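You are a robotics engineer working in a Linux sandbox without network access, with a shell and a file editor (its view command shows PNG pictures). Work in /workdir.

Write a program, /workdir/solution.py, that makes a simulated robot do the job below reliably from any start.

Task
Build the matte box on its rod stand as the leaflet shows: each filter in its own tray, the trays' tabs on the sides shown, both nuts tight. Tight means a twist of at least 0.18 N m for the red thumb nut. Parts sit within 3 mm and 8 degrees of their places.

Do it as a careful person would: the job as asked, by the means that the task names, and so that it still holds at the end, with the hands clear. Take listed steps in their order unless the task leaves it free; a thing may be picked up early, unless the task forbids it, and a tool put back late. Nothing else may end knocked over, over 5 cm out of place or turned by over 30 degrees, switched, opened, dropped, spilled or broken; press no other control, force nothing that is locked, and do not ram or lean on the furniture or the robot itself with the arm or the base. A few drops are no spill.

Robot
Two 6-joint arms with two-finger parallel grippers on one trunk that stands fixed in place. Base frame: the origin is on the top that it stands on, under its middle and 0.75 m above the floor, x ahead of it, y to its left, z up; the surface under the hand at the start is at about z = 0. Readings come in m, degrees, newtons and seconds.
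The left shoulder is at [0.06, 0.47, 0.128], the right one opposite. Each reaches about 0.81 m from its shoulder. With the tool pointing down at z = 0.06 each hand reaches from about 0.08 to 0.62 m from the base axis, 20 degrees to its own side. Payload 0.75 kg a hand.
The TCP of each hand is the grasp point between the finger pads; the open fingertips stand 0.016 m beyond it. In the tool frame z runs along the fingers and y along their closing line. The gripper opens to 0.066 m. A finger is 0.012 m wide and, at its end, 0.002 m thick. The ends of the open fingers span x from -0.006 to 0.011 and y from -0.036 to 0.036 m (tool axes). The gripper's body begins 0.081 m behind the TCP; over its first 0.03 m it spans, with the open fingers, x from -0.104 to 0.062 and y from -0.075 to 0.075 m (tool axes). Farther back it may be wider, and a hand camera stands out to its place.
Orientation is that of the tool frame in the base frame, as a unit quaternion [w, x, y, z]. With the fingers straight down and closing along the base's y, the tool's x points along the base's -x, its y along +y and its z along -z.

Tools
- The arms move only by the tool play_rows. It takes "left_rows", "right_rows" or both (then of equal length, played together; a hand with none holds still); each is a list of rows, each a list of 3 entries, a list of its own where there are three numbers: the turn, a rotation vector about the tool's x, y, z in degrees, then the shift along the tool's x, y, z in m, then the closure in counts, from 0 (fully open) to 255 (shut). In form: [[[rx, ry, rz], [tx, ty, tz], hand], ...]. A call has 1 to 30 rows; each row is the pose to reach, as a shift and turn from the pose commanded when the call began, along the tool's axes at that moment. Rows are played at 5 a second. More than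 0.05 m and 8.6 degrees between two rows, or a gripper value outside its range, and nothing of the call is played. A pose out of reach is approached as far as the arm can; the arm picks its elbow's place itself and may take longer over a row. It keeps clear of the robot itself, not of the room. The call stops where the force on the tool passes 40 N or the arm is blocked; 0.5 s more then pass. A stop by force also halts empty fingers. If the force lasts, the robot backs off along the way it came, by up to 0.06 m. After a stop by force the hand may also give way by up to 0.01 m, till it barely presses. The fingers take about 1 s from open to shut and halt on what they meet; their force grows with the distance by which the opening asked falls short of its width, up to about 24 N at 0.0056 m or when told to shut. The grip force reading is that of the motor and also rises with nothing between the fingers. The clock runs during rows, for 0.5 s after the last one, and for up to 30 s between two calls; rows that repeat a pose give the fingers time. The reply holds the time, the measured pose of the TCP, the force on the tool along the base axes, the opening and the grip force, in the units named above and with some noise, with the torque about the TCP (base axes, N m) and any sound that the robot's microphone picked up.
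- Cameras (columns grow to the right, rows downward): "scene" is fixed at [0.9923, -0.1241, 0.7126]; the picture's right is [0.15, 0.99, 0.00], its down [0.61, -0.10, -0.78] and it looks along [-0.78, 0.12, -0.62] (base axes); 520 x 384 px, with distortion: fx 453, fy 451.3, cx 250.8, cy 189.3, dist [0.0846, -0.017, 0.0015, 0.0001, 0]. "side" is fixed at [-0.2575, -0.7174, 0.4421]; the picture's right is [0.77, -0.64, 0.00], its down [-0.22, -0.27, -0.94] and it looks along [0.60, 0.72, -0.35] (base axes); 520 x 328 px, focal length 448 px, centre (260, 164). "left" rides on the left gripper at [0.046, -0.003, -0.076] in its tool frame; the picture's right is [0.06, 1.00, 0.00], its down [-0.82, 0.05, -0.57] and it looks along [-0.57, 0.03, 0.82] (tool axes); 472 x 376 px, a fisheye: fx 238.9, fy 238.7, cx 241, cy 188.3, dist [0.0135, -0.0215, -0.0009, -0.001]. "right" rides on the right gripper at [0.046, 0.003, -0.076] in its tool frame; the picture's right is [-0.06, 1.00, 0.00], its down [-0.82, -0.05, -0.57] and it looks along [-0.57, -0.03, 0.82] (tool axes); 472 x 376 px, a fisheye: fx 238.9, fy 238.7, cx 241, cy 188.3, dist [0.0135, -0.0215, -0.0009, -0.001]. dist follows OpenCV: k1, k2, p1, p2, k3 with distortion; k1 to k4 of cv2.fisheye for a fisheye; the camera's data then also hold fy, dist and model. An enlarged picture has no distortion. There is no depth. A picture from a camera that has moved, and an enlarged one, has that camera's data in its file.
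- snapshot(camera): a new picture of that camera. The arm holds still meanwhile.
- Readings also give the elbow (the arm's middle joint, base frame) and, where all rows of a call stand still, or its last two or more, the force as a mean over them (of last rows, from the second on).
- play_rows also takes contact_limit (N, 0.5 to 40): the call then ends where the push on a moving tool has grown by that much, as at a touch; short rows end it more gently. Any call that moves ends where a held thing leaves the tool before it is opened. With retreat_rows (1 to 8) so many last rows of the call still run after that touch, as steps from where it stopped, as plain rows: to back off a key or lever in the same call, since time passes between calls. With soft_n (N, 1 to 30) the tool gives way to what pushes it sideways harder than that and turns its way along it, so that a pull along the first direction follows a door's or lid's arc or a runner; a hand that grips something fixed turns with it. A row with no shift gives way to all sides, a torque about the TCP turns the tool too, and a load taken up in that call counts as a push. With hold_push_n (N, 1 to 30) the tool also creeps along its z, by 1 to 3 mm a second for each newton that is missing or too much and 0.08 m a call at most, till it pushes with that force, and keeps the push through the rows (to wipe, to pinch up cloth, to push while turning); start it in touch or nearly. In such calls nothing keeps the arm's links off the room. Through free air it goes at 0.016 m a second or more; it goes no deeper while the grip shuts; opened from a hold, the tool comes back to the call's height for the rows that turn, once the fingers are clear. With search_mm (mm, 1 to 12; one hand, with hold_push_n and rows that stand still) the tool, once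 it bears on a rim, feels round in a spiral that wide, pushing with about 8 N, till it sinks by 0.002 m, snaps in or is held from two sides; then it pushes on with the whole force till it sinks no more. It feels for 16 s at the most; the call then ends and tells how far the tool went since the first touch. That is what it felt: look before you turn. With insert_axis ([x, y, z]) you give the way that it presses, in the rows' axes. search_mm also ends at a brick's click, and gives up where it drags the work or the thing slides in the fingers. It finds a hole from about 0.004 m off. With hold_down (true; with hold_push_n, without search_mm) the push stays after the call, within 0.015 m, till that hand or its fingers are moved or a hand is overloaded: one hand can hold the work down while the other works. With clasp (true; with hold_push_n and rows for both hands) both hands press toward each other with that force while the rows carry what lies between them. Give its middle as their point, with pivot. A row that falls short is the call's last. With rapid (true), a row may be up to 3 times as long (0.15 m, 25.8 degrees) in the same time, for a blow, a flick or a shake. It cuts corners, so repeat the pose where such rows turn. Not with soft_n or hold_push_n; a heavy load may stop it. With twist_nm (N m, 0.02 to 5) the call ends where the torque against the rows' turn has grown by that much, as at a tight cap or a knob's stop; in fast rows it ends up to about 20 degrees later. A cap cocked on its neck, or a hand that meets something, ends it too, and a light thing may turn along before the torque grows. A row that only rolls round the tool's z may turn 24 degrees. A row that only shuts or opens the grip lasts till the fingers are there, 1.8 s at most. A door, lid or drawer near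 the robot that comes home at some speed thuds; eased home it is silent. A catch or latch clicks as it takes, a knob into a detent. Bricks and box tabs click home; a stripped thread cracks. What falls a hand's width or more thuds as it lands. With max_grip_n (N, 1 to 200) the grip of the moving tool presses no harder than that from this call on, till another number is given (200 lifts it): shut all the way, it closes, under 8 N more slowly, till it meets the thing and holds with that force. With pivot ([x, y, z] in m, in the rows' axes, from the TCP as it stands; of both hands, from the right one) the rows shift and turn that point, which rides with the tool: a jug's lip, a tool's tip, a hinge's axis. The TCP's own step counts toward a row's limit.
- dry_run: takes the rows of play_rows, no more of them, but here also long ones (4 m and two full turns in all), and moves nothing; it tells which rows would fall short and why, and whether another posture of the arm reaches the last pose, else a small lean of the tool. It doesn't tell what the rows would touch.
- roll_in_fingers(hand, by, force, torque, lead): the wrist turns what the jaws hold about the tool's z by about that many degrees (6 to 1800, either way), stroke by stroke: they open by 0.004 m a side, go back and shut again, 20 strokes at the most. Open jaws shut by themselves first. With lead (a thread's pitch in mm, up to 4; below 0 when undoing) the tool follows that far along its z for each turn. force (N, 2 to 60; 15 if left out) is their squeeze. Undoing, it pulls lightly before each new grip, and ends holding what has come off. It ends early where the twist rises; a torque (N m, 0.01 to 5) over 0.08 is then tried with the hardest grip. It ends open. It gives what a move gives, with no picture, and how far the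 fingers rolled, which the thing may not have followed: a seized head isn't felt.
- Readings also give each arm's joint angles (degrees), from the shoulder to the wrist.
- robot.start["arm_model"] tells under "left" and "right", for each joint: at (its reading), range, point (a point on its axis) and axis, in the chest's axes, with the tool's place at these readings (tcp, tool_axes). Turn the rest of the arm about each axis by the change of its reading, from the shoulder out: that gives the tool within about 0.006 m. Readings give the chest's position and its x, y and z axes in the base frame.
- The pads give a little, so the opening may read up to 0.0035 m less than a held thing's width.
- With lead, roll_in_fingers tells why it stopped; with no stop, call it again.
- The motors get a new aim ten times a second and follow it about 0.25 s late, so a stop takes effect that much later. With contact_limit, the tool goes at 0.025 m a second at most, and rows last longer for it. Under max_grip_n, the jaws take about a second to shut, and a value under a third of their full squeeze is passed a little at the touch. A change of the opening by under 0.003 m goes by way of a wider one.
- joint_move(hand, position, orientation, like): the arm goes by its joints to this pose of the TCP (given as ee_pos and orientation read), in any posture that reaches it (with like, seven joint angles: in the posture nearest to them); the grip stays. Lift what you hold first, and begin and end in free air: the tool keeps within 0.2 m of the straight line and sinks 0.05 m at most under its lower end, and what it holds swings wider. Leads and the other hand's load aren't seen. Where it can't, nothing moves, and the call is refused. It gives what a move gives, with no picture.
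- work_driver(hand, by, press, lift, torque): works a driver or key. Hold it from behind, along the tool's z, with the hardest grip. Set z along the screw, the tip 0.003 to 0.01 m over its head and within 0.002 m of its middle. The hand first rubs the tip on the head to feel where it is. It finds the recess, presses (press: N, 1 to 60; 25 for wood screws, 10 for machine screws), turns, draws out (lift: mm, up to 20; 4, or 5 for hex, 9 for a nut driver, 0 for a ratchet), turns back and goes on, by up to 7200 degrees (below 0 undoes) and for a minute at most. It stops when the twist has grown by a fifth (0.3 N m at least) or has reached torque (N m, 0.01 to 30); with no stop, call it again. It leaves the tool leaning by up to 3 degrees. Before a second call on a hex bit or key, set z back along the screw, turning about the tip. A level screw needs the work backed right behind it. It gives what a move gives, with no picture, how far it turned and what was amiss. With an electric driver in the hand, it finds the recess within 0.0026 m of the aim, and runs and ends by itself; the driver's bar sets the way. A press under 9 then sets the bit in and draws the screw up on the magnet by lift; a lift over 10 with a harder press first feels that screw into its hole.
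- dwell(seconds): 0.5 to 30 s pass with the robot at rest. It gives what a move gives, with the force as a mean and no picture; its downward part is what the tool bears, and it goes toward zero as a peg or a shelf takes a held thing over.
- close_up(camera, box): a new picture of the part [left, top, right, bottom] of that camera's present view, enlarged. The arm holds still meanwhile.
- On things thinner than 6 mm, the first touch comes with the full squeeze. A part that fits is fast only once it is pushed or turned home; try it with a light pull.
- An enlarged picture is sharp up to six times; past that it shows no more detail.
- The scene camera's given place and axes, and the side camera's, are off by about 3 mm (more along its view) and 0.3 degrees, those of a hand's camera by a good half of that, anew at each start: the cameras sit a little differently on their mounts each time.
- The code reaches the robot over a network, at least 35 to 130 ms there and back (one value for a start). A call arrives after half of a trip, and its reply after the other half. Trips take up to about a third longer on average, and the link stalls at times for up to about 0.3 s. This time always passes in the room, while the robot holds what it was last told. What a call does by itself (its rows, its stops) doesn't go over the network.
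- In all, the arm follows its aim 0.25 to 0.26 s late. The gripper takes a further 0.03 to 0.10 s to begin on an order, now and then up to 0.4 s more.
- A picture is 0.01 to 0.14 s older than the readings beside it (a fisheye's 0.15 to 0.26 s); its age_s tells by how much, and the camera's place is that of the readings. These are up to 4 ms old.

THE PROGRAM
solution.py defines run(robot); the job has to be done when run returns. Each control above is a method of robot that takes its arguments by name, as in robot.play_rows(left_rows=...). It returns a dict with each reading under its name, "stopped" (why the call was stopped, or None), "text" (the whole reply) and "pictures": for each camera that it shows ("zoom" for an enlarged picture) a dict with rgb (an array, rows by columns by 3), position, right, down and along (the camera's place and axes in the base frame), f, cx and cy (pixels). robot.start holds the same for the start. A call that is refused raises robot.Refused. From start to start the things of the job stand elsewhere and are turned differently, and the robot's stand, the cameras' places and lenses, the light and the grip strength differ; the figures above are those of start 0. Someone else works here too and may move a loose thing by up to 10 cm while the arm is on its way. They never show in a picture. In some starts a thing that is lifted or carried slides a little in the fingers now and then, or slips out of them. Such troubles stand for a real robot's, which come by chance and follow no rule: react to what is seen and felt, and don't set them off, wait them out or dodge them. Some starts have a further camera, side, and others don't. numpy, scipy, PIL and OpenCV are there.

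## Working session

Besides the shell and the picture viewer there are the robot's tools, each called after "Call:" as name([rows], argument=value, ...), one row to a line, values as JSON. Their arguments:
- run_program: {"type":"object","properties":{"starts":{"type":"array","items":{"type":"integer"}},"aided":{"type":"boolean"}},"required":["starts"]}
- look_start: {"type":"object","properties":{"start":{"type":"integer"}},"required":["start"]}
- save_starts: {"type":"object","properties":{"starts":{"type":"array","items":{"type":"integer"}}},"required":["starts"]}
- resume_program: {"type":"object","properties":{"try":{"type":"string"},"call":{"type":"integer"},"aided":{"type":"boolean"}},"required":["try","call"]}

Start 0 reads:
time: 0.0
left_ee_pos: [0.3042, 0.1804, 0.2609]
left_orientation: [-0.007, 0.002, 1.0, 0.009]
left_ft_force: [0.2, -0.8, -0.2]
left_wrist_torque: [-0.02, -0.01, -0.01]
left_width: 0.0659
left_grip_force: 0.0
left_joint angles: [49.9, 5.1, 0.0, 77.5, 0.0, 98.8, 49.5]
left_elbow: [0.1151, 0.4041, 0.4219]
right_ee_pos: [0.3371, -0.0992, 0.2339]
right_orientation: [-0.006, -0.005, 1.0, -0.008]
right_ft_force: [0.2, 0.5, 0.1]
right_wrist_torque: [0.0, 0.0, 0.0]
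right_width: 0.0659
right_grip_force: 0.1
right_joint angles: [53.2, 22.9, 0.0, 57.1, 0.1, 101.2, 52.7]
right_elbow: [0.1632, -0.3331, 0.3809]
chest position: [0.0001, 0.0001, 0.1279]
chest axes: [[1.0, 0.0004, 0.0], [-0.0004, 1.0, 0.0], [0.0, 0.0, 1.0]]
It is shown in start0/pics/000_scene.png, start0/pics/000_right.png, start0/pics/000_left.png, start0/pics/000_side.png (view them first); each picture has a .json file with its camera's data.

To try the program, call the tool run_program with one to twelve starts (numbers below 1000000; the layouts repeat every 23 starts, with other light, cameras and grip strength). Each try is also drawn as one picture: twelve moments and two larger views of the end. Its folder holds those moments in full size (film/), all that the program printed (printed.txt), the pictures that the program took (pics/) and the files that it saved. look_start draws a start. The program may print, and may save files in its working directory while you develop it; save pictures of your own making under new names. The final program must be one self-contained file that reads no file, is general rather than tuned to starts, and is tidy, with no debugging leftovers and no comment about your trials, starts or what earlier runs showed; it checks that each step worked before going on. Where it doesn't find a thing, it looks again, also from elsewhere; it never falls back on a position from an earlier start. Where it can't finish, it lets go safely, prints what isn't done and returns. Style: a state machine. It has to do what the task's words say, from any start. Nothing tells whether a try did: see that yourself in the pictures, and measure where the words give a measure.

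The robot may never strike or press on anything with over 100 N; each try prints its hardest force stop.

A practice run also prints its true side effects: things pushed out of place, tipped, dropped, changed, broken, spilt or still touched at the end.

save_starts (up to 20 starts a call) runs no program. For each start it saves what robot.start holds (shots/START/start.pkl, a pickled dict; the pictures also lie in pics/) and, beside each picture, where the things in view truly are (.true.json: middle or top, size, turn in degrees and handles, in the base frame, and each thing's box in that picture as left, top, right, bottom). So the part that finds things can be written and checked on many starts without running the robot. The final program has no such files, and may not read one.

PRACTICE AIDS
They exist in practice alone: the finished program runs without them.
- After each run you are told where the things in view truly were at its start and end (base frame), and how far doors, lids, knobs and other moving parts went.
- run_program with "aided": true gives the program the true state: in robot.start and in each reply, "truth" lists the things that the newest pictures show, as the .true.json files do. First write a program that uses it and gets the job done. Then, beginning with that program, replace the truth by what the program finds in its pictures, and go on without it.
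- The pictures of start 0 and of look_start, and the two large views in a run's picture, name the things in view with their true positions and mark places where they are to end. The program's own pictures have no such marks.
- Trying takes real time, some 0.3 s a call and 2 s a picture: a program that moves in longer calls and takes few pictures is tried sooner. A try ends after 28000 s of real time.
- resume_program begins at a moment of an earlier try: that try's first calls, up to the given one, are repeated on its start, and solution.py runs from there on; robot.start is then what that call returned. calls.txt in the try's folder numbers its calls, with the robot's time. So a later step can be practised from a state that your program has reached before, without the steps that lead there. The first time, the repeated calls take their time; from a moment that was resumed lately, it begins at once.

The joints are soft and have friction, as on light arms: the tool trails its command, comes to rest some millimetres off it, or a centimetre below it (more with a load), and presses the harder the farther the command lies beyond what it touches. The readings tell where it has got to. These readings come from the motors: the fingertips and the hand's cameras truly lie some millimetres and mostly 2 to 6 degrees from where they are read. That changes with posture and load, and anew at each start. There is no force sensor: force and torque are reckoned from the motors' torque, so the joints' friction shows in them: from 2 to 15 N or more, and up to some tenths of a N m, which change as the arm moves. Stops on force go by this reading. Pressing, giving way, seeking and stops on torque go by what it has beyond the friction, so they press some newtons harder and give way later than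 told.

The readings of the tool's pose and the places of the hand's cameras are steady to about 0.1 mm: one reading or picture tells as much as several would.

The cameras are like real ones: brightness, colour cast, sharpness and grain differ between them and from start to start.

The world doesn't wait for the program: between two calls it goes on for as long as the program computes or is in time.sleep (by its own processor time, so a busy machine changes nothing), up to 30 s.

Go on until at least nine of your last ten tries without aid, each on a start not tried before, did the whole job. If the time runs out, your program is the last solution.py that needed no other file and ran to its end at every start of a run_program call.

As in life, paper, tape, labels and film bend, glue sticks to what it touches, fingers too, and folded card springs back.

```bash
cd /workdir; ls -laR . | head -60; nproc; free -g; python3 -c "import sys,numpy,scipy,cv2,PIL;print(sys.version,numpy.__version__,scipy.__version__,cv2.__version__,PIL.__version__)"
```

```text
.:
total 16
drwxr-xr-x  4 agent agent 4096 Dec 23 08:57 .
drwxr-xr-x 22 root  root  4096 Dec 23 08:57 ..
drwxr-xr-x  2 agent agent 4096 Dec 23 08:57 pics
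drwxr-xr-x  3 agent agent 4096 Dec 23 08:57 start0

./pics:
total 8
drwxr-xr-x 2 agent agent 4096 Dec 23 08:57 .
drwxr-xr-x 4 agent agent 4096 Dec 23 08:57 ..

./start0:
total 12
drwxr-xr-x 3 agent agent 4096 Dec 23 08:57 .
drwxr-xr-x 4 agent agent 4096 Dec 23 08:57 ..
drwxr-xr-x 2 agent agent 4096 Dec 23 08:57 pics

./start0/pics:
total 1120
drwxr-xr-x 2 agent agent   4096 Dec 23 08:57 .
drwxr-xr-x 3 agent agent   4096 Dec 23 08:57 ..
-rw-r--r-- 1 agent agent    275 Jan  1  1970 000_left.json
-rw-r--r-- 1 agent agent 272903 Jan  1  1970 000_left.png
-rw-r--r-- 1 agent agent    277 Jan  1  1970 000_right.json
-rw-r--r-- 1 agent agent 261903 Jan  1  1970 000_right.png
-rw-r--r-- 1 agent agent    275 Jan  1  1970 000_scene.json
-rw-r--r-- 1 agent agent 283703 Jan  1  1970 000_scene.png
-rw-r--r-- 1 agent agent    198 Jan  1  1970 000_side.json
-rw-r--r-- 1 agent agent 297708 Jan  1  1970 000_side.png
2
               total        used        free      shared  buff/cache   available
Mem:               3           0           3           0           0           3
Swap:              0           0           0
3.13.15 (main, Aug  5 2026, 12:25:43) [GCC 15.3.0] 2.3.5 1.16.1 4.12.0 12.3.0
```

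View /workdir/start0/pics/000_scene.png

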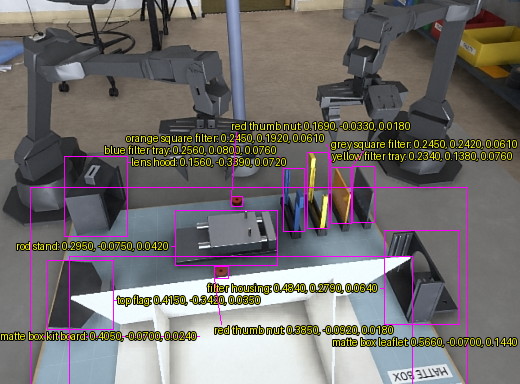

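View /workdir/start0/pics/000_right.png

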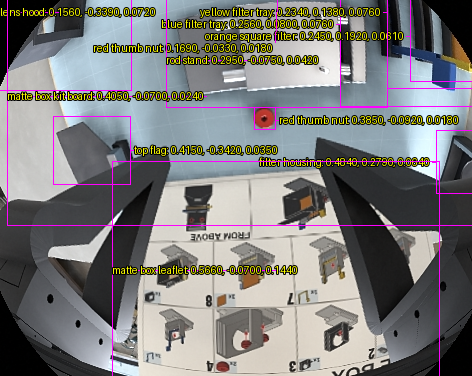

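View /workdir/start0/pics/000_left.png

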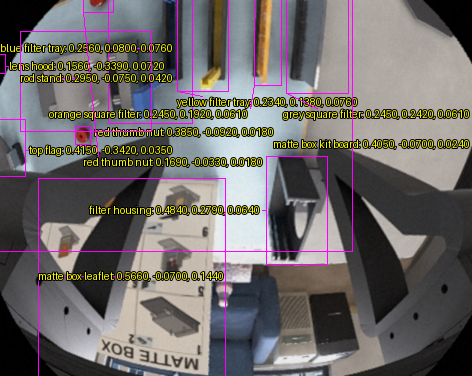

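View /workdir/start0/pics/000_side.png

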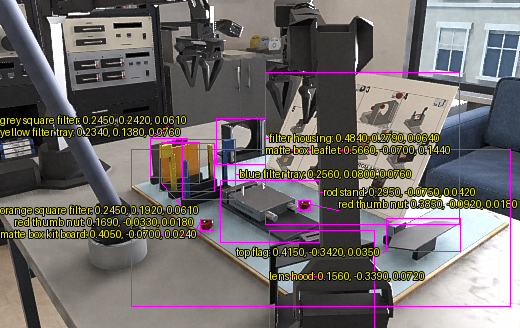

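Call:
save_starts(starts=[0,1,2,3,4,5,6,7,8,9,10,11,12,13,14,15,16,17,18,19])

```text
shots/0: start.pkl, pics/000_scene.true.json, pics/000_right.true.json, pics/000_left.true.json, pics/000_side.true.json
shots/1: start.pkl, pics/000_scene.true.json, pics/000_right.true.json, pics/000_left.true.json, pics/000_side.true.json
shots/2: start.pkl, pics/000_scene.true.json, pics/000_right.true.json, pics/000_left.true.json, pics/000_side.true.json
shots/3: start.pkl, pics/000_scene.true.json, pics/000_right.true.json, pics/000_left.true.json, pics/000_side.true.json
shots/4: start.pkl, pics/000_scene.true.json, pics/000_right.true.json, pics/000_left.true.json, pics/000_side.true.json
shots/5: start.pkl, pics/000_scene.true.json, pics/000_right.true.json, pics/000_left.true.json, pics/000_side.true.json
shots/6: start.pkl, pics/000_scene.true.json, pics/000_right.true.json, pics/000_left.true.json, pics/000_side.true.json
shots/7: start.pkl, pics/000_scene.true.json, pics/000_right.true.json, pics/000_left.true.json, pics/000_side.true.json
shots/8: start.pkl, pics/000_scene.true.json, pics/000_right.true.json, pics/000_left.true.json, pics/000_side.true.json
shots/9: start.pkl, pics/000_scene.true.json, pics/000_right.true.json, pics/000_left.true.json, pics/000_side.true.json
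shots/10: start.pkl, pics/000_scene.true.json, pics/000_right.true.json, pics/000_left.true.json, pics/000_side.true.json
shots/11: start.pkl, pics/000_scene.true.json, pics/000_right.true.json, pics/000_left.true.json, pics/000_side.true.json
shots/12: start.pkl, pics/000_scene.true.json, pics/000_right.true.json, pics/000_left.true.json, pics/000_side.true.json
shots/13: start.pkl, pics/000_scene.true.json, pics/000_right.true.json, pics/000_left.true.json, pics/000_side.true.json
shots/14: start.pkl, pics/000_scene.true.json, pics/000_right.true.json, pics/000_left.true.json, pics/000_side.true.json
shots/15: start.pkl, pics/000_scene.true.json, pics/000_right.true.json, pics/000_left.true.json, pics/000_side.true.json
shots/16: start.pkl, pics/000_scene.true.json, pics/000_right.true.json, pics/000_left.true.json, pics/000_side.true.json
shots/17: start.pkl, pics/000_scene.true.json, pics/000_right.true.json, pics/000_left.true.json, pics/000_side.true.json
shots/18: start.pkl, pics/000_scene.true.json, pics/000_right.true.json, pics/000_left.true.json, pics/000_side.true.json
shots/19: start.pkl, pics/000_scene.true.json, pics/000_right.true.json, pics/000_left.true.json, pics/000_side.true.json
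```

```bash
cd /workdir; cat start0/pics/*.json; ls -R shots | head -40
```

```text
{"position": [0.2591, 0.1749, 0.3369], "right": [-0.0555, 0.9983, 0.0179], "down": [0.8253, 0.0357, 0.5635], "along": [0.5619, 0.0461, -0.8259], "f": 238.9, "cx": 241.0, "cy": 188.3, "fy": 238.7, "dist": [0.0135, -0.0215, -0.0009, -0.001], "model": "fisheye", "age_s": 0.247}{"position": [0.2921, -0.0951, 0.3115], "right": [0.051, 0.9986, -0.0164], "down": [0.8247, -0.0328, 0.5647], "along": [0.5633, -0.0424, -0.8252], "f": 238.9, "cx": 241.0, "cy": 188.3, "fy": 238.7, "dist": [0.0135, -0.0215, -0.0009, -0.001], "model": "fisheye", "age_s": 0.255}{"position": [0.9923, -0.1241, 0.7126], "right": [0.1541, 0.9881, 0.0], "down": [0.6125, -0.0955, -0.7847], "along": [-0.7753, 0.1209, -0.6199], "f": 453.0, "cx": 250.8, "cy": 189.3, "fy": 451.3, "dist": [0.0846, -0.017, 0.0015, 0.0001, 0], "model": "radial", "age_s": 0.081}{"position": [-0.2575, -0.7174, 0.4421], "right": [0.7709, -0.637, 0.0], "down": [-0.2206, -0.267, -0.9381], "along": [0.5976, 0.7231, -0.3464], "f": 448.4, "cx": 260.0, "cy": 164.0, "age_s": 0.072}shots:
0
1
10
11
12
13
14
15
16
17
18
19
2
3
4
5
6
7
8
9

shots/0:
pics
start.pkl

shots/0/pics:
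000_left.json
000_left.png
000_left.true.json
000_right.json
000_right.png
000_right.true.json
000_scene.json
000_scene.png
000_scene.true.json
000_side.json
000_side.png
000_side.true.json
```

```bash
cd /workdir; cat shots/0/pics/000_scene.true.json; echo; python3 -c "
import pickle
d=pickle.load(open('shots/0/start.pkl','rb'))
for k,v in d.items():
    if k=='pictures':
        for c,p in v.items(): print(c,{kk:(vv.shape if kk=='rgb' else vv) for kk,vv in p.items()})
    else: print(k,':',v)
"
```

```text
{"time_s": 0.0, "things": [{"name": "filter housing", "centre": [0.484, 0.279, 0.064], "size": [0.098, 0.124, 0.106], "yaw": -92.0, "tilt": 0, "foot_top_z": [0.011, 0.117], "box": [384, 230, 459, 324]}, {"name": "blue filter tray", "centre": [0.256, 0.08, 0.076], "size": [0.01, 0.134, 0.13], "yaw": -90.0, "tilt": 0, "foot_top_z": [0.011, 0.141], "box": [283, 168, 304, 231]}, {"name": "yellow filter tray", "centre": [0.234, 0.138, 0.076], "size": [0.01, 0.134, 0.13], "yaw": 90.0, "tilt": 0, "foot_top_z": [0.011, 0.141], "box": [307, 152, 328, 228]}, {"name": "grey square filter", "centre": [0.245, 0.242, 0.061], "size": [0.004, 0.1, 0.1], "yaw": -90.0, "tilt": 0, "foot_top_z": [0.011, 0.111], "box": [352, 166, 374, 222]}, {"name": "orange square filter", "centre": [0.245, 0.192, 0.061], "size": [0.004, 0.1, 0.1], "yaw": -90.0, "tilt": 0, "foot_top_z": [0.011, 0.111], "box": [331, 167, 351, 223]}, {"name": "lens hood", "centre": [0.156, -0.339, 0.072], "size": [0.064, 0.156, 0.122], "yaw": -105.0, "tilt": 0, "foot_top_z": [0.011, 0.133], "box": [64, 156, 127, 236]}, {"name": "top flag", "centre": [0.415, -0.342, 0.035], "size": [0.09, 0.15, 0.048], "yaw": -90.0, "tilt": 0, "foot_top_z": [0.011, 0.059], "box": [47, 260, 113, 329]}, {"name": "red thumb nut", "centre":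 [0.385, -0.092, 0.018], "size": [0.026, 0.026, 0.014], "yaw": -67.0, "tilt": 0, "foot_top_z": [0.011, 0.025], "box": [214, 266, 228, 278]}, {"name": "red thumb nut", "centre": [0.169, -0.033, 0.018], "size": [0.026, 0.026, 0.014], "yaw": 107.0, "tilt": 0, "foot_top_z": [0.011, 0.025], "box": [231, 196, 242, 206]}, {"name": "rod stand", "centre": [0.295, -0.075, 0.042], "size": [0.21, 0.1, 0.061], "yaw": -90.0, "tilt": 0, "foot_top_z": [0.011, 0.072], "box": [175, 210, 277, 265]}, {"name": "matte box kit board", "centre": [0.405, -0.07, 0.024], "size": [0.68, 0.52, 0.048], "yaw": -90.0, "tilt": 0, "foot_top_z": [0.0, 0.048], "box": [30, 187, 467, 390]}, {"name": "matte box leaflet", "centre": [0.566, -0.07, 0.144], "size": [0.42, 0.193, 0.265], "yaw": -90.0, "tilt": 0, "foot_top_z": [0.011, 0.276], "box": [69, 256, 412, 389]}]}
stopped : None
text : time: 0.0
left_ee_pos: [0.3042, 0.1804, 0.2609]
left_orientation: [-0.007, 0.002, 1.0, 0.009]
left_ft_force: [0.2, -0.8, -0.2]
left_wrist_torque: [-0.02, -0.01, -0.01]
left_width: 0.0659
left_grip_force: 0.0
left_joint angles: [49.9, 5.1, 0.0, 77.5, 0.0, 98.8, 49.5]
left_elbow: [0.1151, 0.4041, 0.4219]
right_ee_pos: [0.3371, -0.0992, 0.2339]
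right_orientation: [-0.006, -0.005, 1.0, -0.008]
right_ft_force: [0.2, 0.5, 0.1]
right_wrist_torque: [0.0, 0.0, 0.0]
right_width: 0.0659
right_grip_force: 0.1
right_joint angles: [53.2, 22.9, 0.0, 57.1, 0.1, 101.2, 52.7]
right_elbow: [0.1632, -0.3331, 0.3809]
chest position: [0.0001, 0.0001, 0.1279]
chest axes: [[1.0, 0.0004, 0.0], [-0.0004, 1.0, 0.0], [0.0, 0.0, 1.0]]
time : 0.0
left_ee_pos : [0.3042, 0.1804, 0.2609]
left_orientation : [-0.007, 0.002, 1.0, 0.009]
left_ft_force : [0.2, -0.8, -0.2]
left_wrist_torque : [-0.02, -0.01, -0.01]
left_width : 0.0659
left_grip_force : 0.0
left_joint angles : [49.9, 5.1, 0.0, 77.5, 0.0, 98.8, 49.5]
left_elbow : [0.1151, 0.4041, 0.4219]
right_ee_pos : [0.3371, -0.0992, 0.2339]
right_orientation : [-0.006, -0.005, 1.0, -0.008]
right_ft_force : [0.2, 0.5, 0.1]
right_wrist_torque : [0.0, 0.0, 0.0]
right_width : 0.0659
right_grip_force : 0.1
right_joint angles : [53.2, 22.9, 0.0, 57.1, 0.1, 101.2, 52.7]
right_elbow : [0.1632, -0.3331, 0.3809]
chest position : [0.0001, 0.0001, 0.1279]
chest axes : [[1.0, 0.0004, 0.0], [-0.0004, 1.0, 0.0], [0.0, 0.0, 1.0]]
scene {'position': array([ 0.9923, -0.1241,  0.7126]), 'right': array([0.1541, 0.9881, 0.    ]), 'down': array([ 0.6125, -0.0955, -0.7847]), 'along': array([-0.7753,  0.1209, -0.6199]), 'f': 453.0, 'cx': 250.8, 'cy': 189.3, 'fy': 451.3, 'dist': array([ 0.0846, -0.017 ,  0.0015,  0.0001,  0.    ]), 'model': 'radial', 'age_s': 0.081, 'rgb': (384, 520, 3)}
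right {'position': array([ 0.2921, -0.0951,  0.3115]), 'right': array([ 0.051 ,  0.9986, -0.0164]), 'down': array([ 0.8247, -0.0328,  0.5647]), 'along': array([ 0.5633, -0.0424, -0.8252]), 'f': 238.9, 'cx': 241.0, 'cy': 188.3, 'fy': 238.7, 'dist': array([ 0.0135, -0.0215, -0.0009, -0.001 ]), 'model': 'fisheye', 'age_s': 0.255, 'rgb': (376, 472, 3)}
left {'position': array([0.2591, 0.1749, 0.3369]), 'right': array([-0.0555,  0.9983,  0.0179]), 'down': array([0.8253, 0.0357, 0.5635]), 'along': array([ 0.5619,  0.0461, -0.8259]), 'f': 238.9, 'cx': 241.0, 'cy': 188.3, 'fy': 238.7, 'dist': array([ 0.0135, -0.0215, -0.0009, -0.001 ]), 'model': 'fisheye', 'age_s': 0.247, 'rgb': (376, 472, 3)}
side {'position': array([-0.2575, -0.7174,  0.4421]), 'right': array([ 0.7709, -0.637 ,  0.    ]), 'down': array([-0.2206, -0.267 , -0.9381]), 'along': array([ 0.5976,  0.7231, -0.3464]), 'f': 448.4, 'cx': 260.0, 'cy': 164.0, 'age_s': 0.072, 'rgb': (328, 520, 3)}
arm_model : {'left': {'at': [49.85, 5.1, 0.0, 77.45, 0.03, 98.75, 49.54], 'range': [[-175.0, 175.0], [-104.0, 70.0], [0.0, 0.0], [2.0, 178.0], [-175.0, 175.0], [-105.0, 126.0], [-175.0, 175.0]], 'point': [[0.06, 0.47, -0.048], [0.06, 0.47, 0.0], [0.06, 0.47, 0.0], [0.1154, 0.4043, 0.2936], [0.2433, 0.2527, 0.3195], [0.3072, 0.1769, 0.3325], [0.3057, 0.1787, 0.2277]], 'axis': [[0.0, 0.0, -1.0], [0.7644, 0.6448, 0.0], [0.0, 0.0, 0.0], [0.7644, 0.6448, 0.0], [-0.6393, 0.7579, -0.1297], [0.7644, 0.6447, -0.0005], [0.015, -0.0171, 0.9997]], 'slides': [False, False, False, False, False, False, False], 'tcp': [0.3043, 0.1803, 0.1328], 'tool_axes': [[-0.9999, 0.0045, 0.0143], [0.0048, 0.9998, 0.017], [-0.0142, 0.0171, -0.9998]]}, 'right': {'at': [53.23, 22.87, 0.0, 57.1, 0.07, 101.23, 52.71], 'range': [[-175.0, 175.0], [-104.0, 70.0], [0.0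, 0.0], [2.0, 178.0], [-175.0, 175.0], [-105.0, 126.0], [-175.0, 175.0]], 'point': [[0.06, -0.47, -0.048], [0.06, -0.47, 0.0], [0.06, -0.47, 0.0], [0.1626, -0.3327, 0.2533], [0.2805, -0.1749, 0.2882], [0.3395, -0.096, 0.3056], [0.3381, -0.0977, 0.2009]], 'axis': [[0.0, 0.0, 1.0], [-0.801, 0.5987, 0.0], [0.0, 0.0, 0.0], [-0.801, 0.5987, 0.0], [0.5895, 0.7887, 0.1743], [-0.8011, 0.5985, 0.0012], [-0.0135, -0.016, -0.9998]], 'slides': [False, False, False, False, False, False, False], 'tcp': [0.3369, -0.0992, 0.1059], 'tool_axes': [[-0.9999, -0.0083, 0.0128], [-0.0085, 0.9998, -0.0159], [-0.0127, -0.016, -0.9998]]}}
```

```bash
cd /workdir; mkdir -p view; python3 -c "
from PIL import Image
ims=[Image.open(f'shots/{i}/pics/000_scene.png') for i in range(9)]
W=max(i.width for i in ims);H=max(i.height for i in ims)
o=Image.new('RGB',(W*3,H*3))
for k,i in enumerate(ims): o.paste(i,((k%3)*W,(k//3)*H))
o.save('view/a.png')
print([i.size for i in ims])
"
```

```text
[(520, 384), (520, 384), (520, 384), (520, 384), (520, 384), (520, 384), (520, 384), (520, 384), (520, 384)]
```

View /workdir/view/a.png

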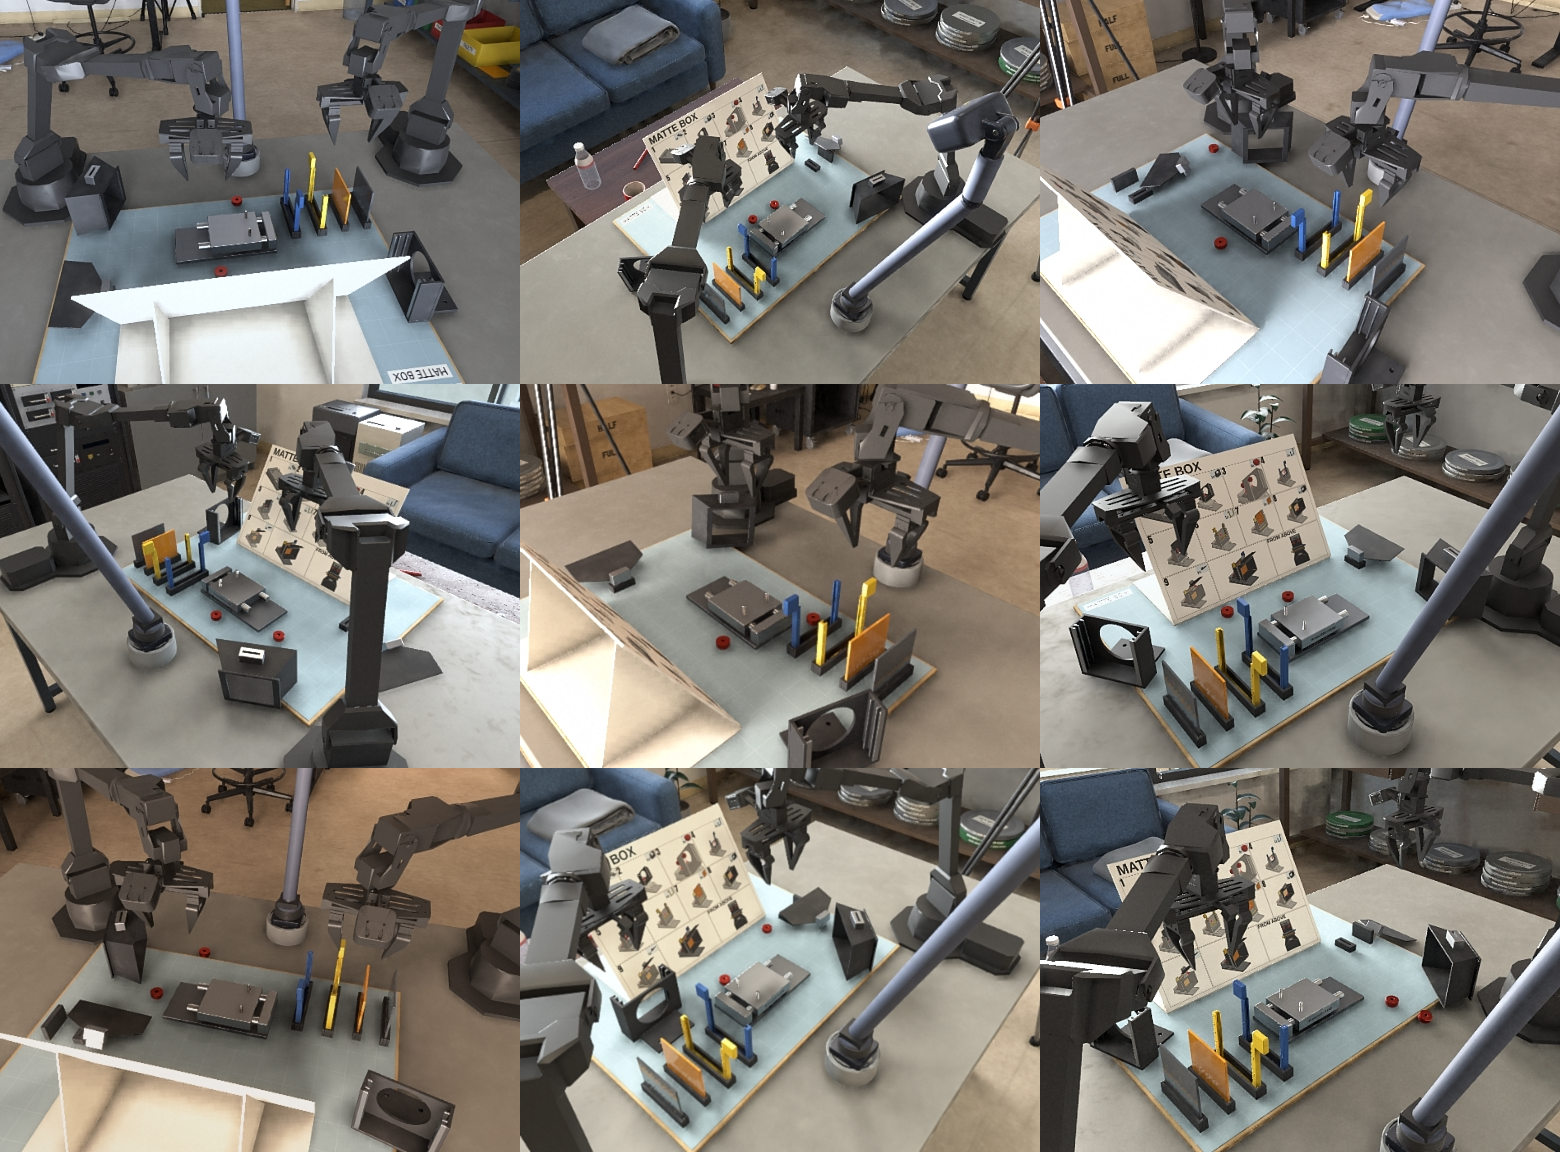

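Call:
save_starts(starts=[20,21,22,23,24,25,26,27,28,29,30,31,32,33,34,35,36,37,38,39])

```text
shots/20: start.pkl, pics/000_scene.true.json, pics/000_right.true.json, pics/000_left.true.json, pics/000_side.true.json
shots/21: start.pkl, pics/000_scene.true.json, pics/000_right.true.json, pics/000_left.true.json, pics/000_side.true.json
shots/22: start.pkl, pics/000_scene.true.json, pics/000_right.true.json, pics/000_left.true.json, pics/000_side.true.json
shots/23: start.pkl, pics/000_scene.true.json, pics/000_right.true.json, pics/000_left.true.json, pics/000_side.true.json
shots/24: start.pkl, pics/000_scene.true.json, pics/000_right.true.json, pics/000_left.true.json, pics/000_side.true.json
shots/25: start.pkl, pics/000_scene.true.json, pics/000_right.true.json, pics/000_left.true.json, pics/000_side.true.json
shots/26: start.pkl, pics/000_scene.true.json, pics/000_right.true.json, pics/000_left.true.json, pics/000_side.true.json
shots/27: start.pkl, pics/000_scene.true.json, pics/000_right.true.json, pics/000_left.true.json, pics/000_side.true.json
shots/28: start.pkl, pics/000_scene.true.json, pics/000_right.true.json, pics/000_left.true.json, pics/000_side.true.json
shots/29: start.pkl, pics/000_scene.true.json, pics/000_right.true.json, pics/000_left.true.json, pics/000_side.true.json
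shots/30: start.pkl, pics/000_scene.true.json, pics/000_right.true.json, pics/000_left.true.json, pics/000_side.true.json
shots/31: start.pkl, pics/000_scene.true.json, pics/000_right.true.json, pics/000_left.true.json, pics/000_side.true.json
shots/32: start.pkl, pics/000_scene.true.json, pics/000_right.true.json, pics/000_left.true.json, pics/000_side.true.json
shots/33: start.pkl, pics/000_scene.true.json, pics/000_right.true.json, pics/000_left.true.json, pics/000_side.true.json
shots/34: start.pkl, pics/000_scene.true.json, pics/000_right.true.json, pics/000_left.true.json, pics/000_side.true.json
shots/35: start.pkl, pics/000_scene.true.json, pics/000_right.true.json, pics/000_left.true.json, pics/000_side.true.json
shots/36: start.pkl, pics/000_scene.true.json, pics/000_right.true.json, pics/000_left.true.json, pics/000_side.true.json
shots/37: start.pkl, pics/000_scene.true.json, pics/000_right.true.json, pics/000_left.true.json, pics/000_side.true.json
shots/38: start.pkl, pics/000_scene.true.json, pics/000_right.true.json, pics/000_left.true.json, pics/000_side.true.json
shots/39: start.pkl, pics/000_scene.true.json, pics/000_right.true.json, pics/000_left.true.json, pics/000_side.true.json
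```

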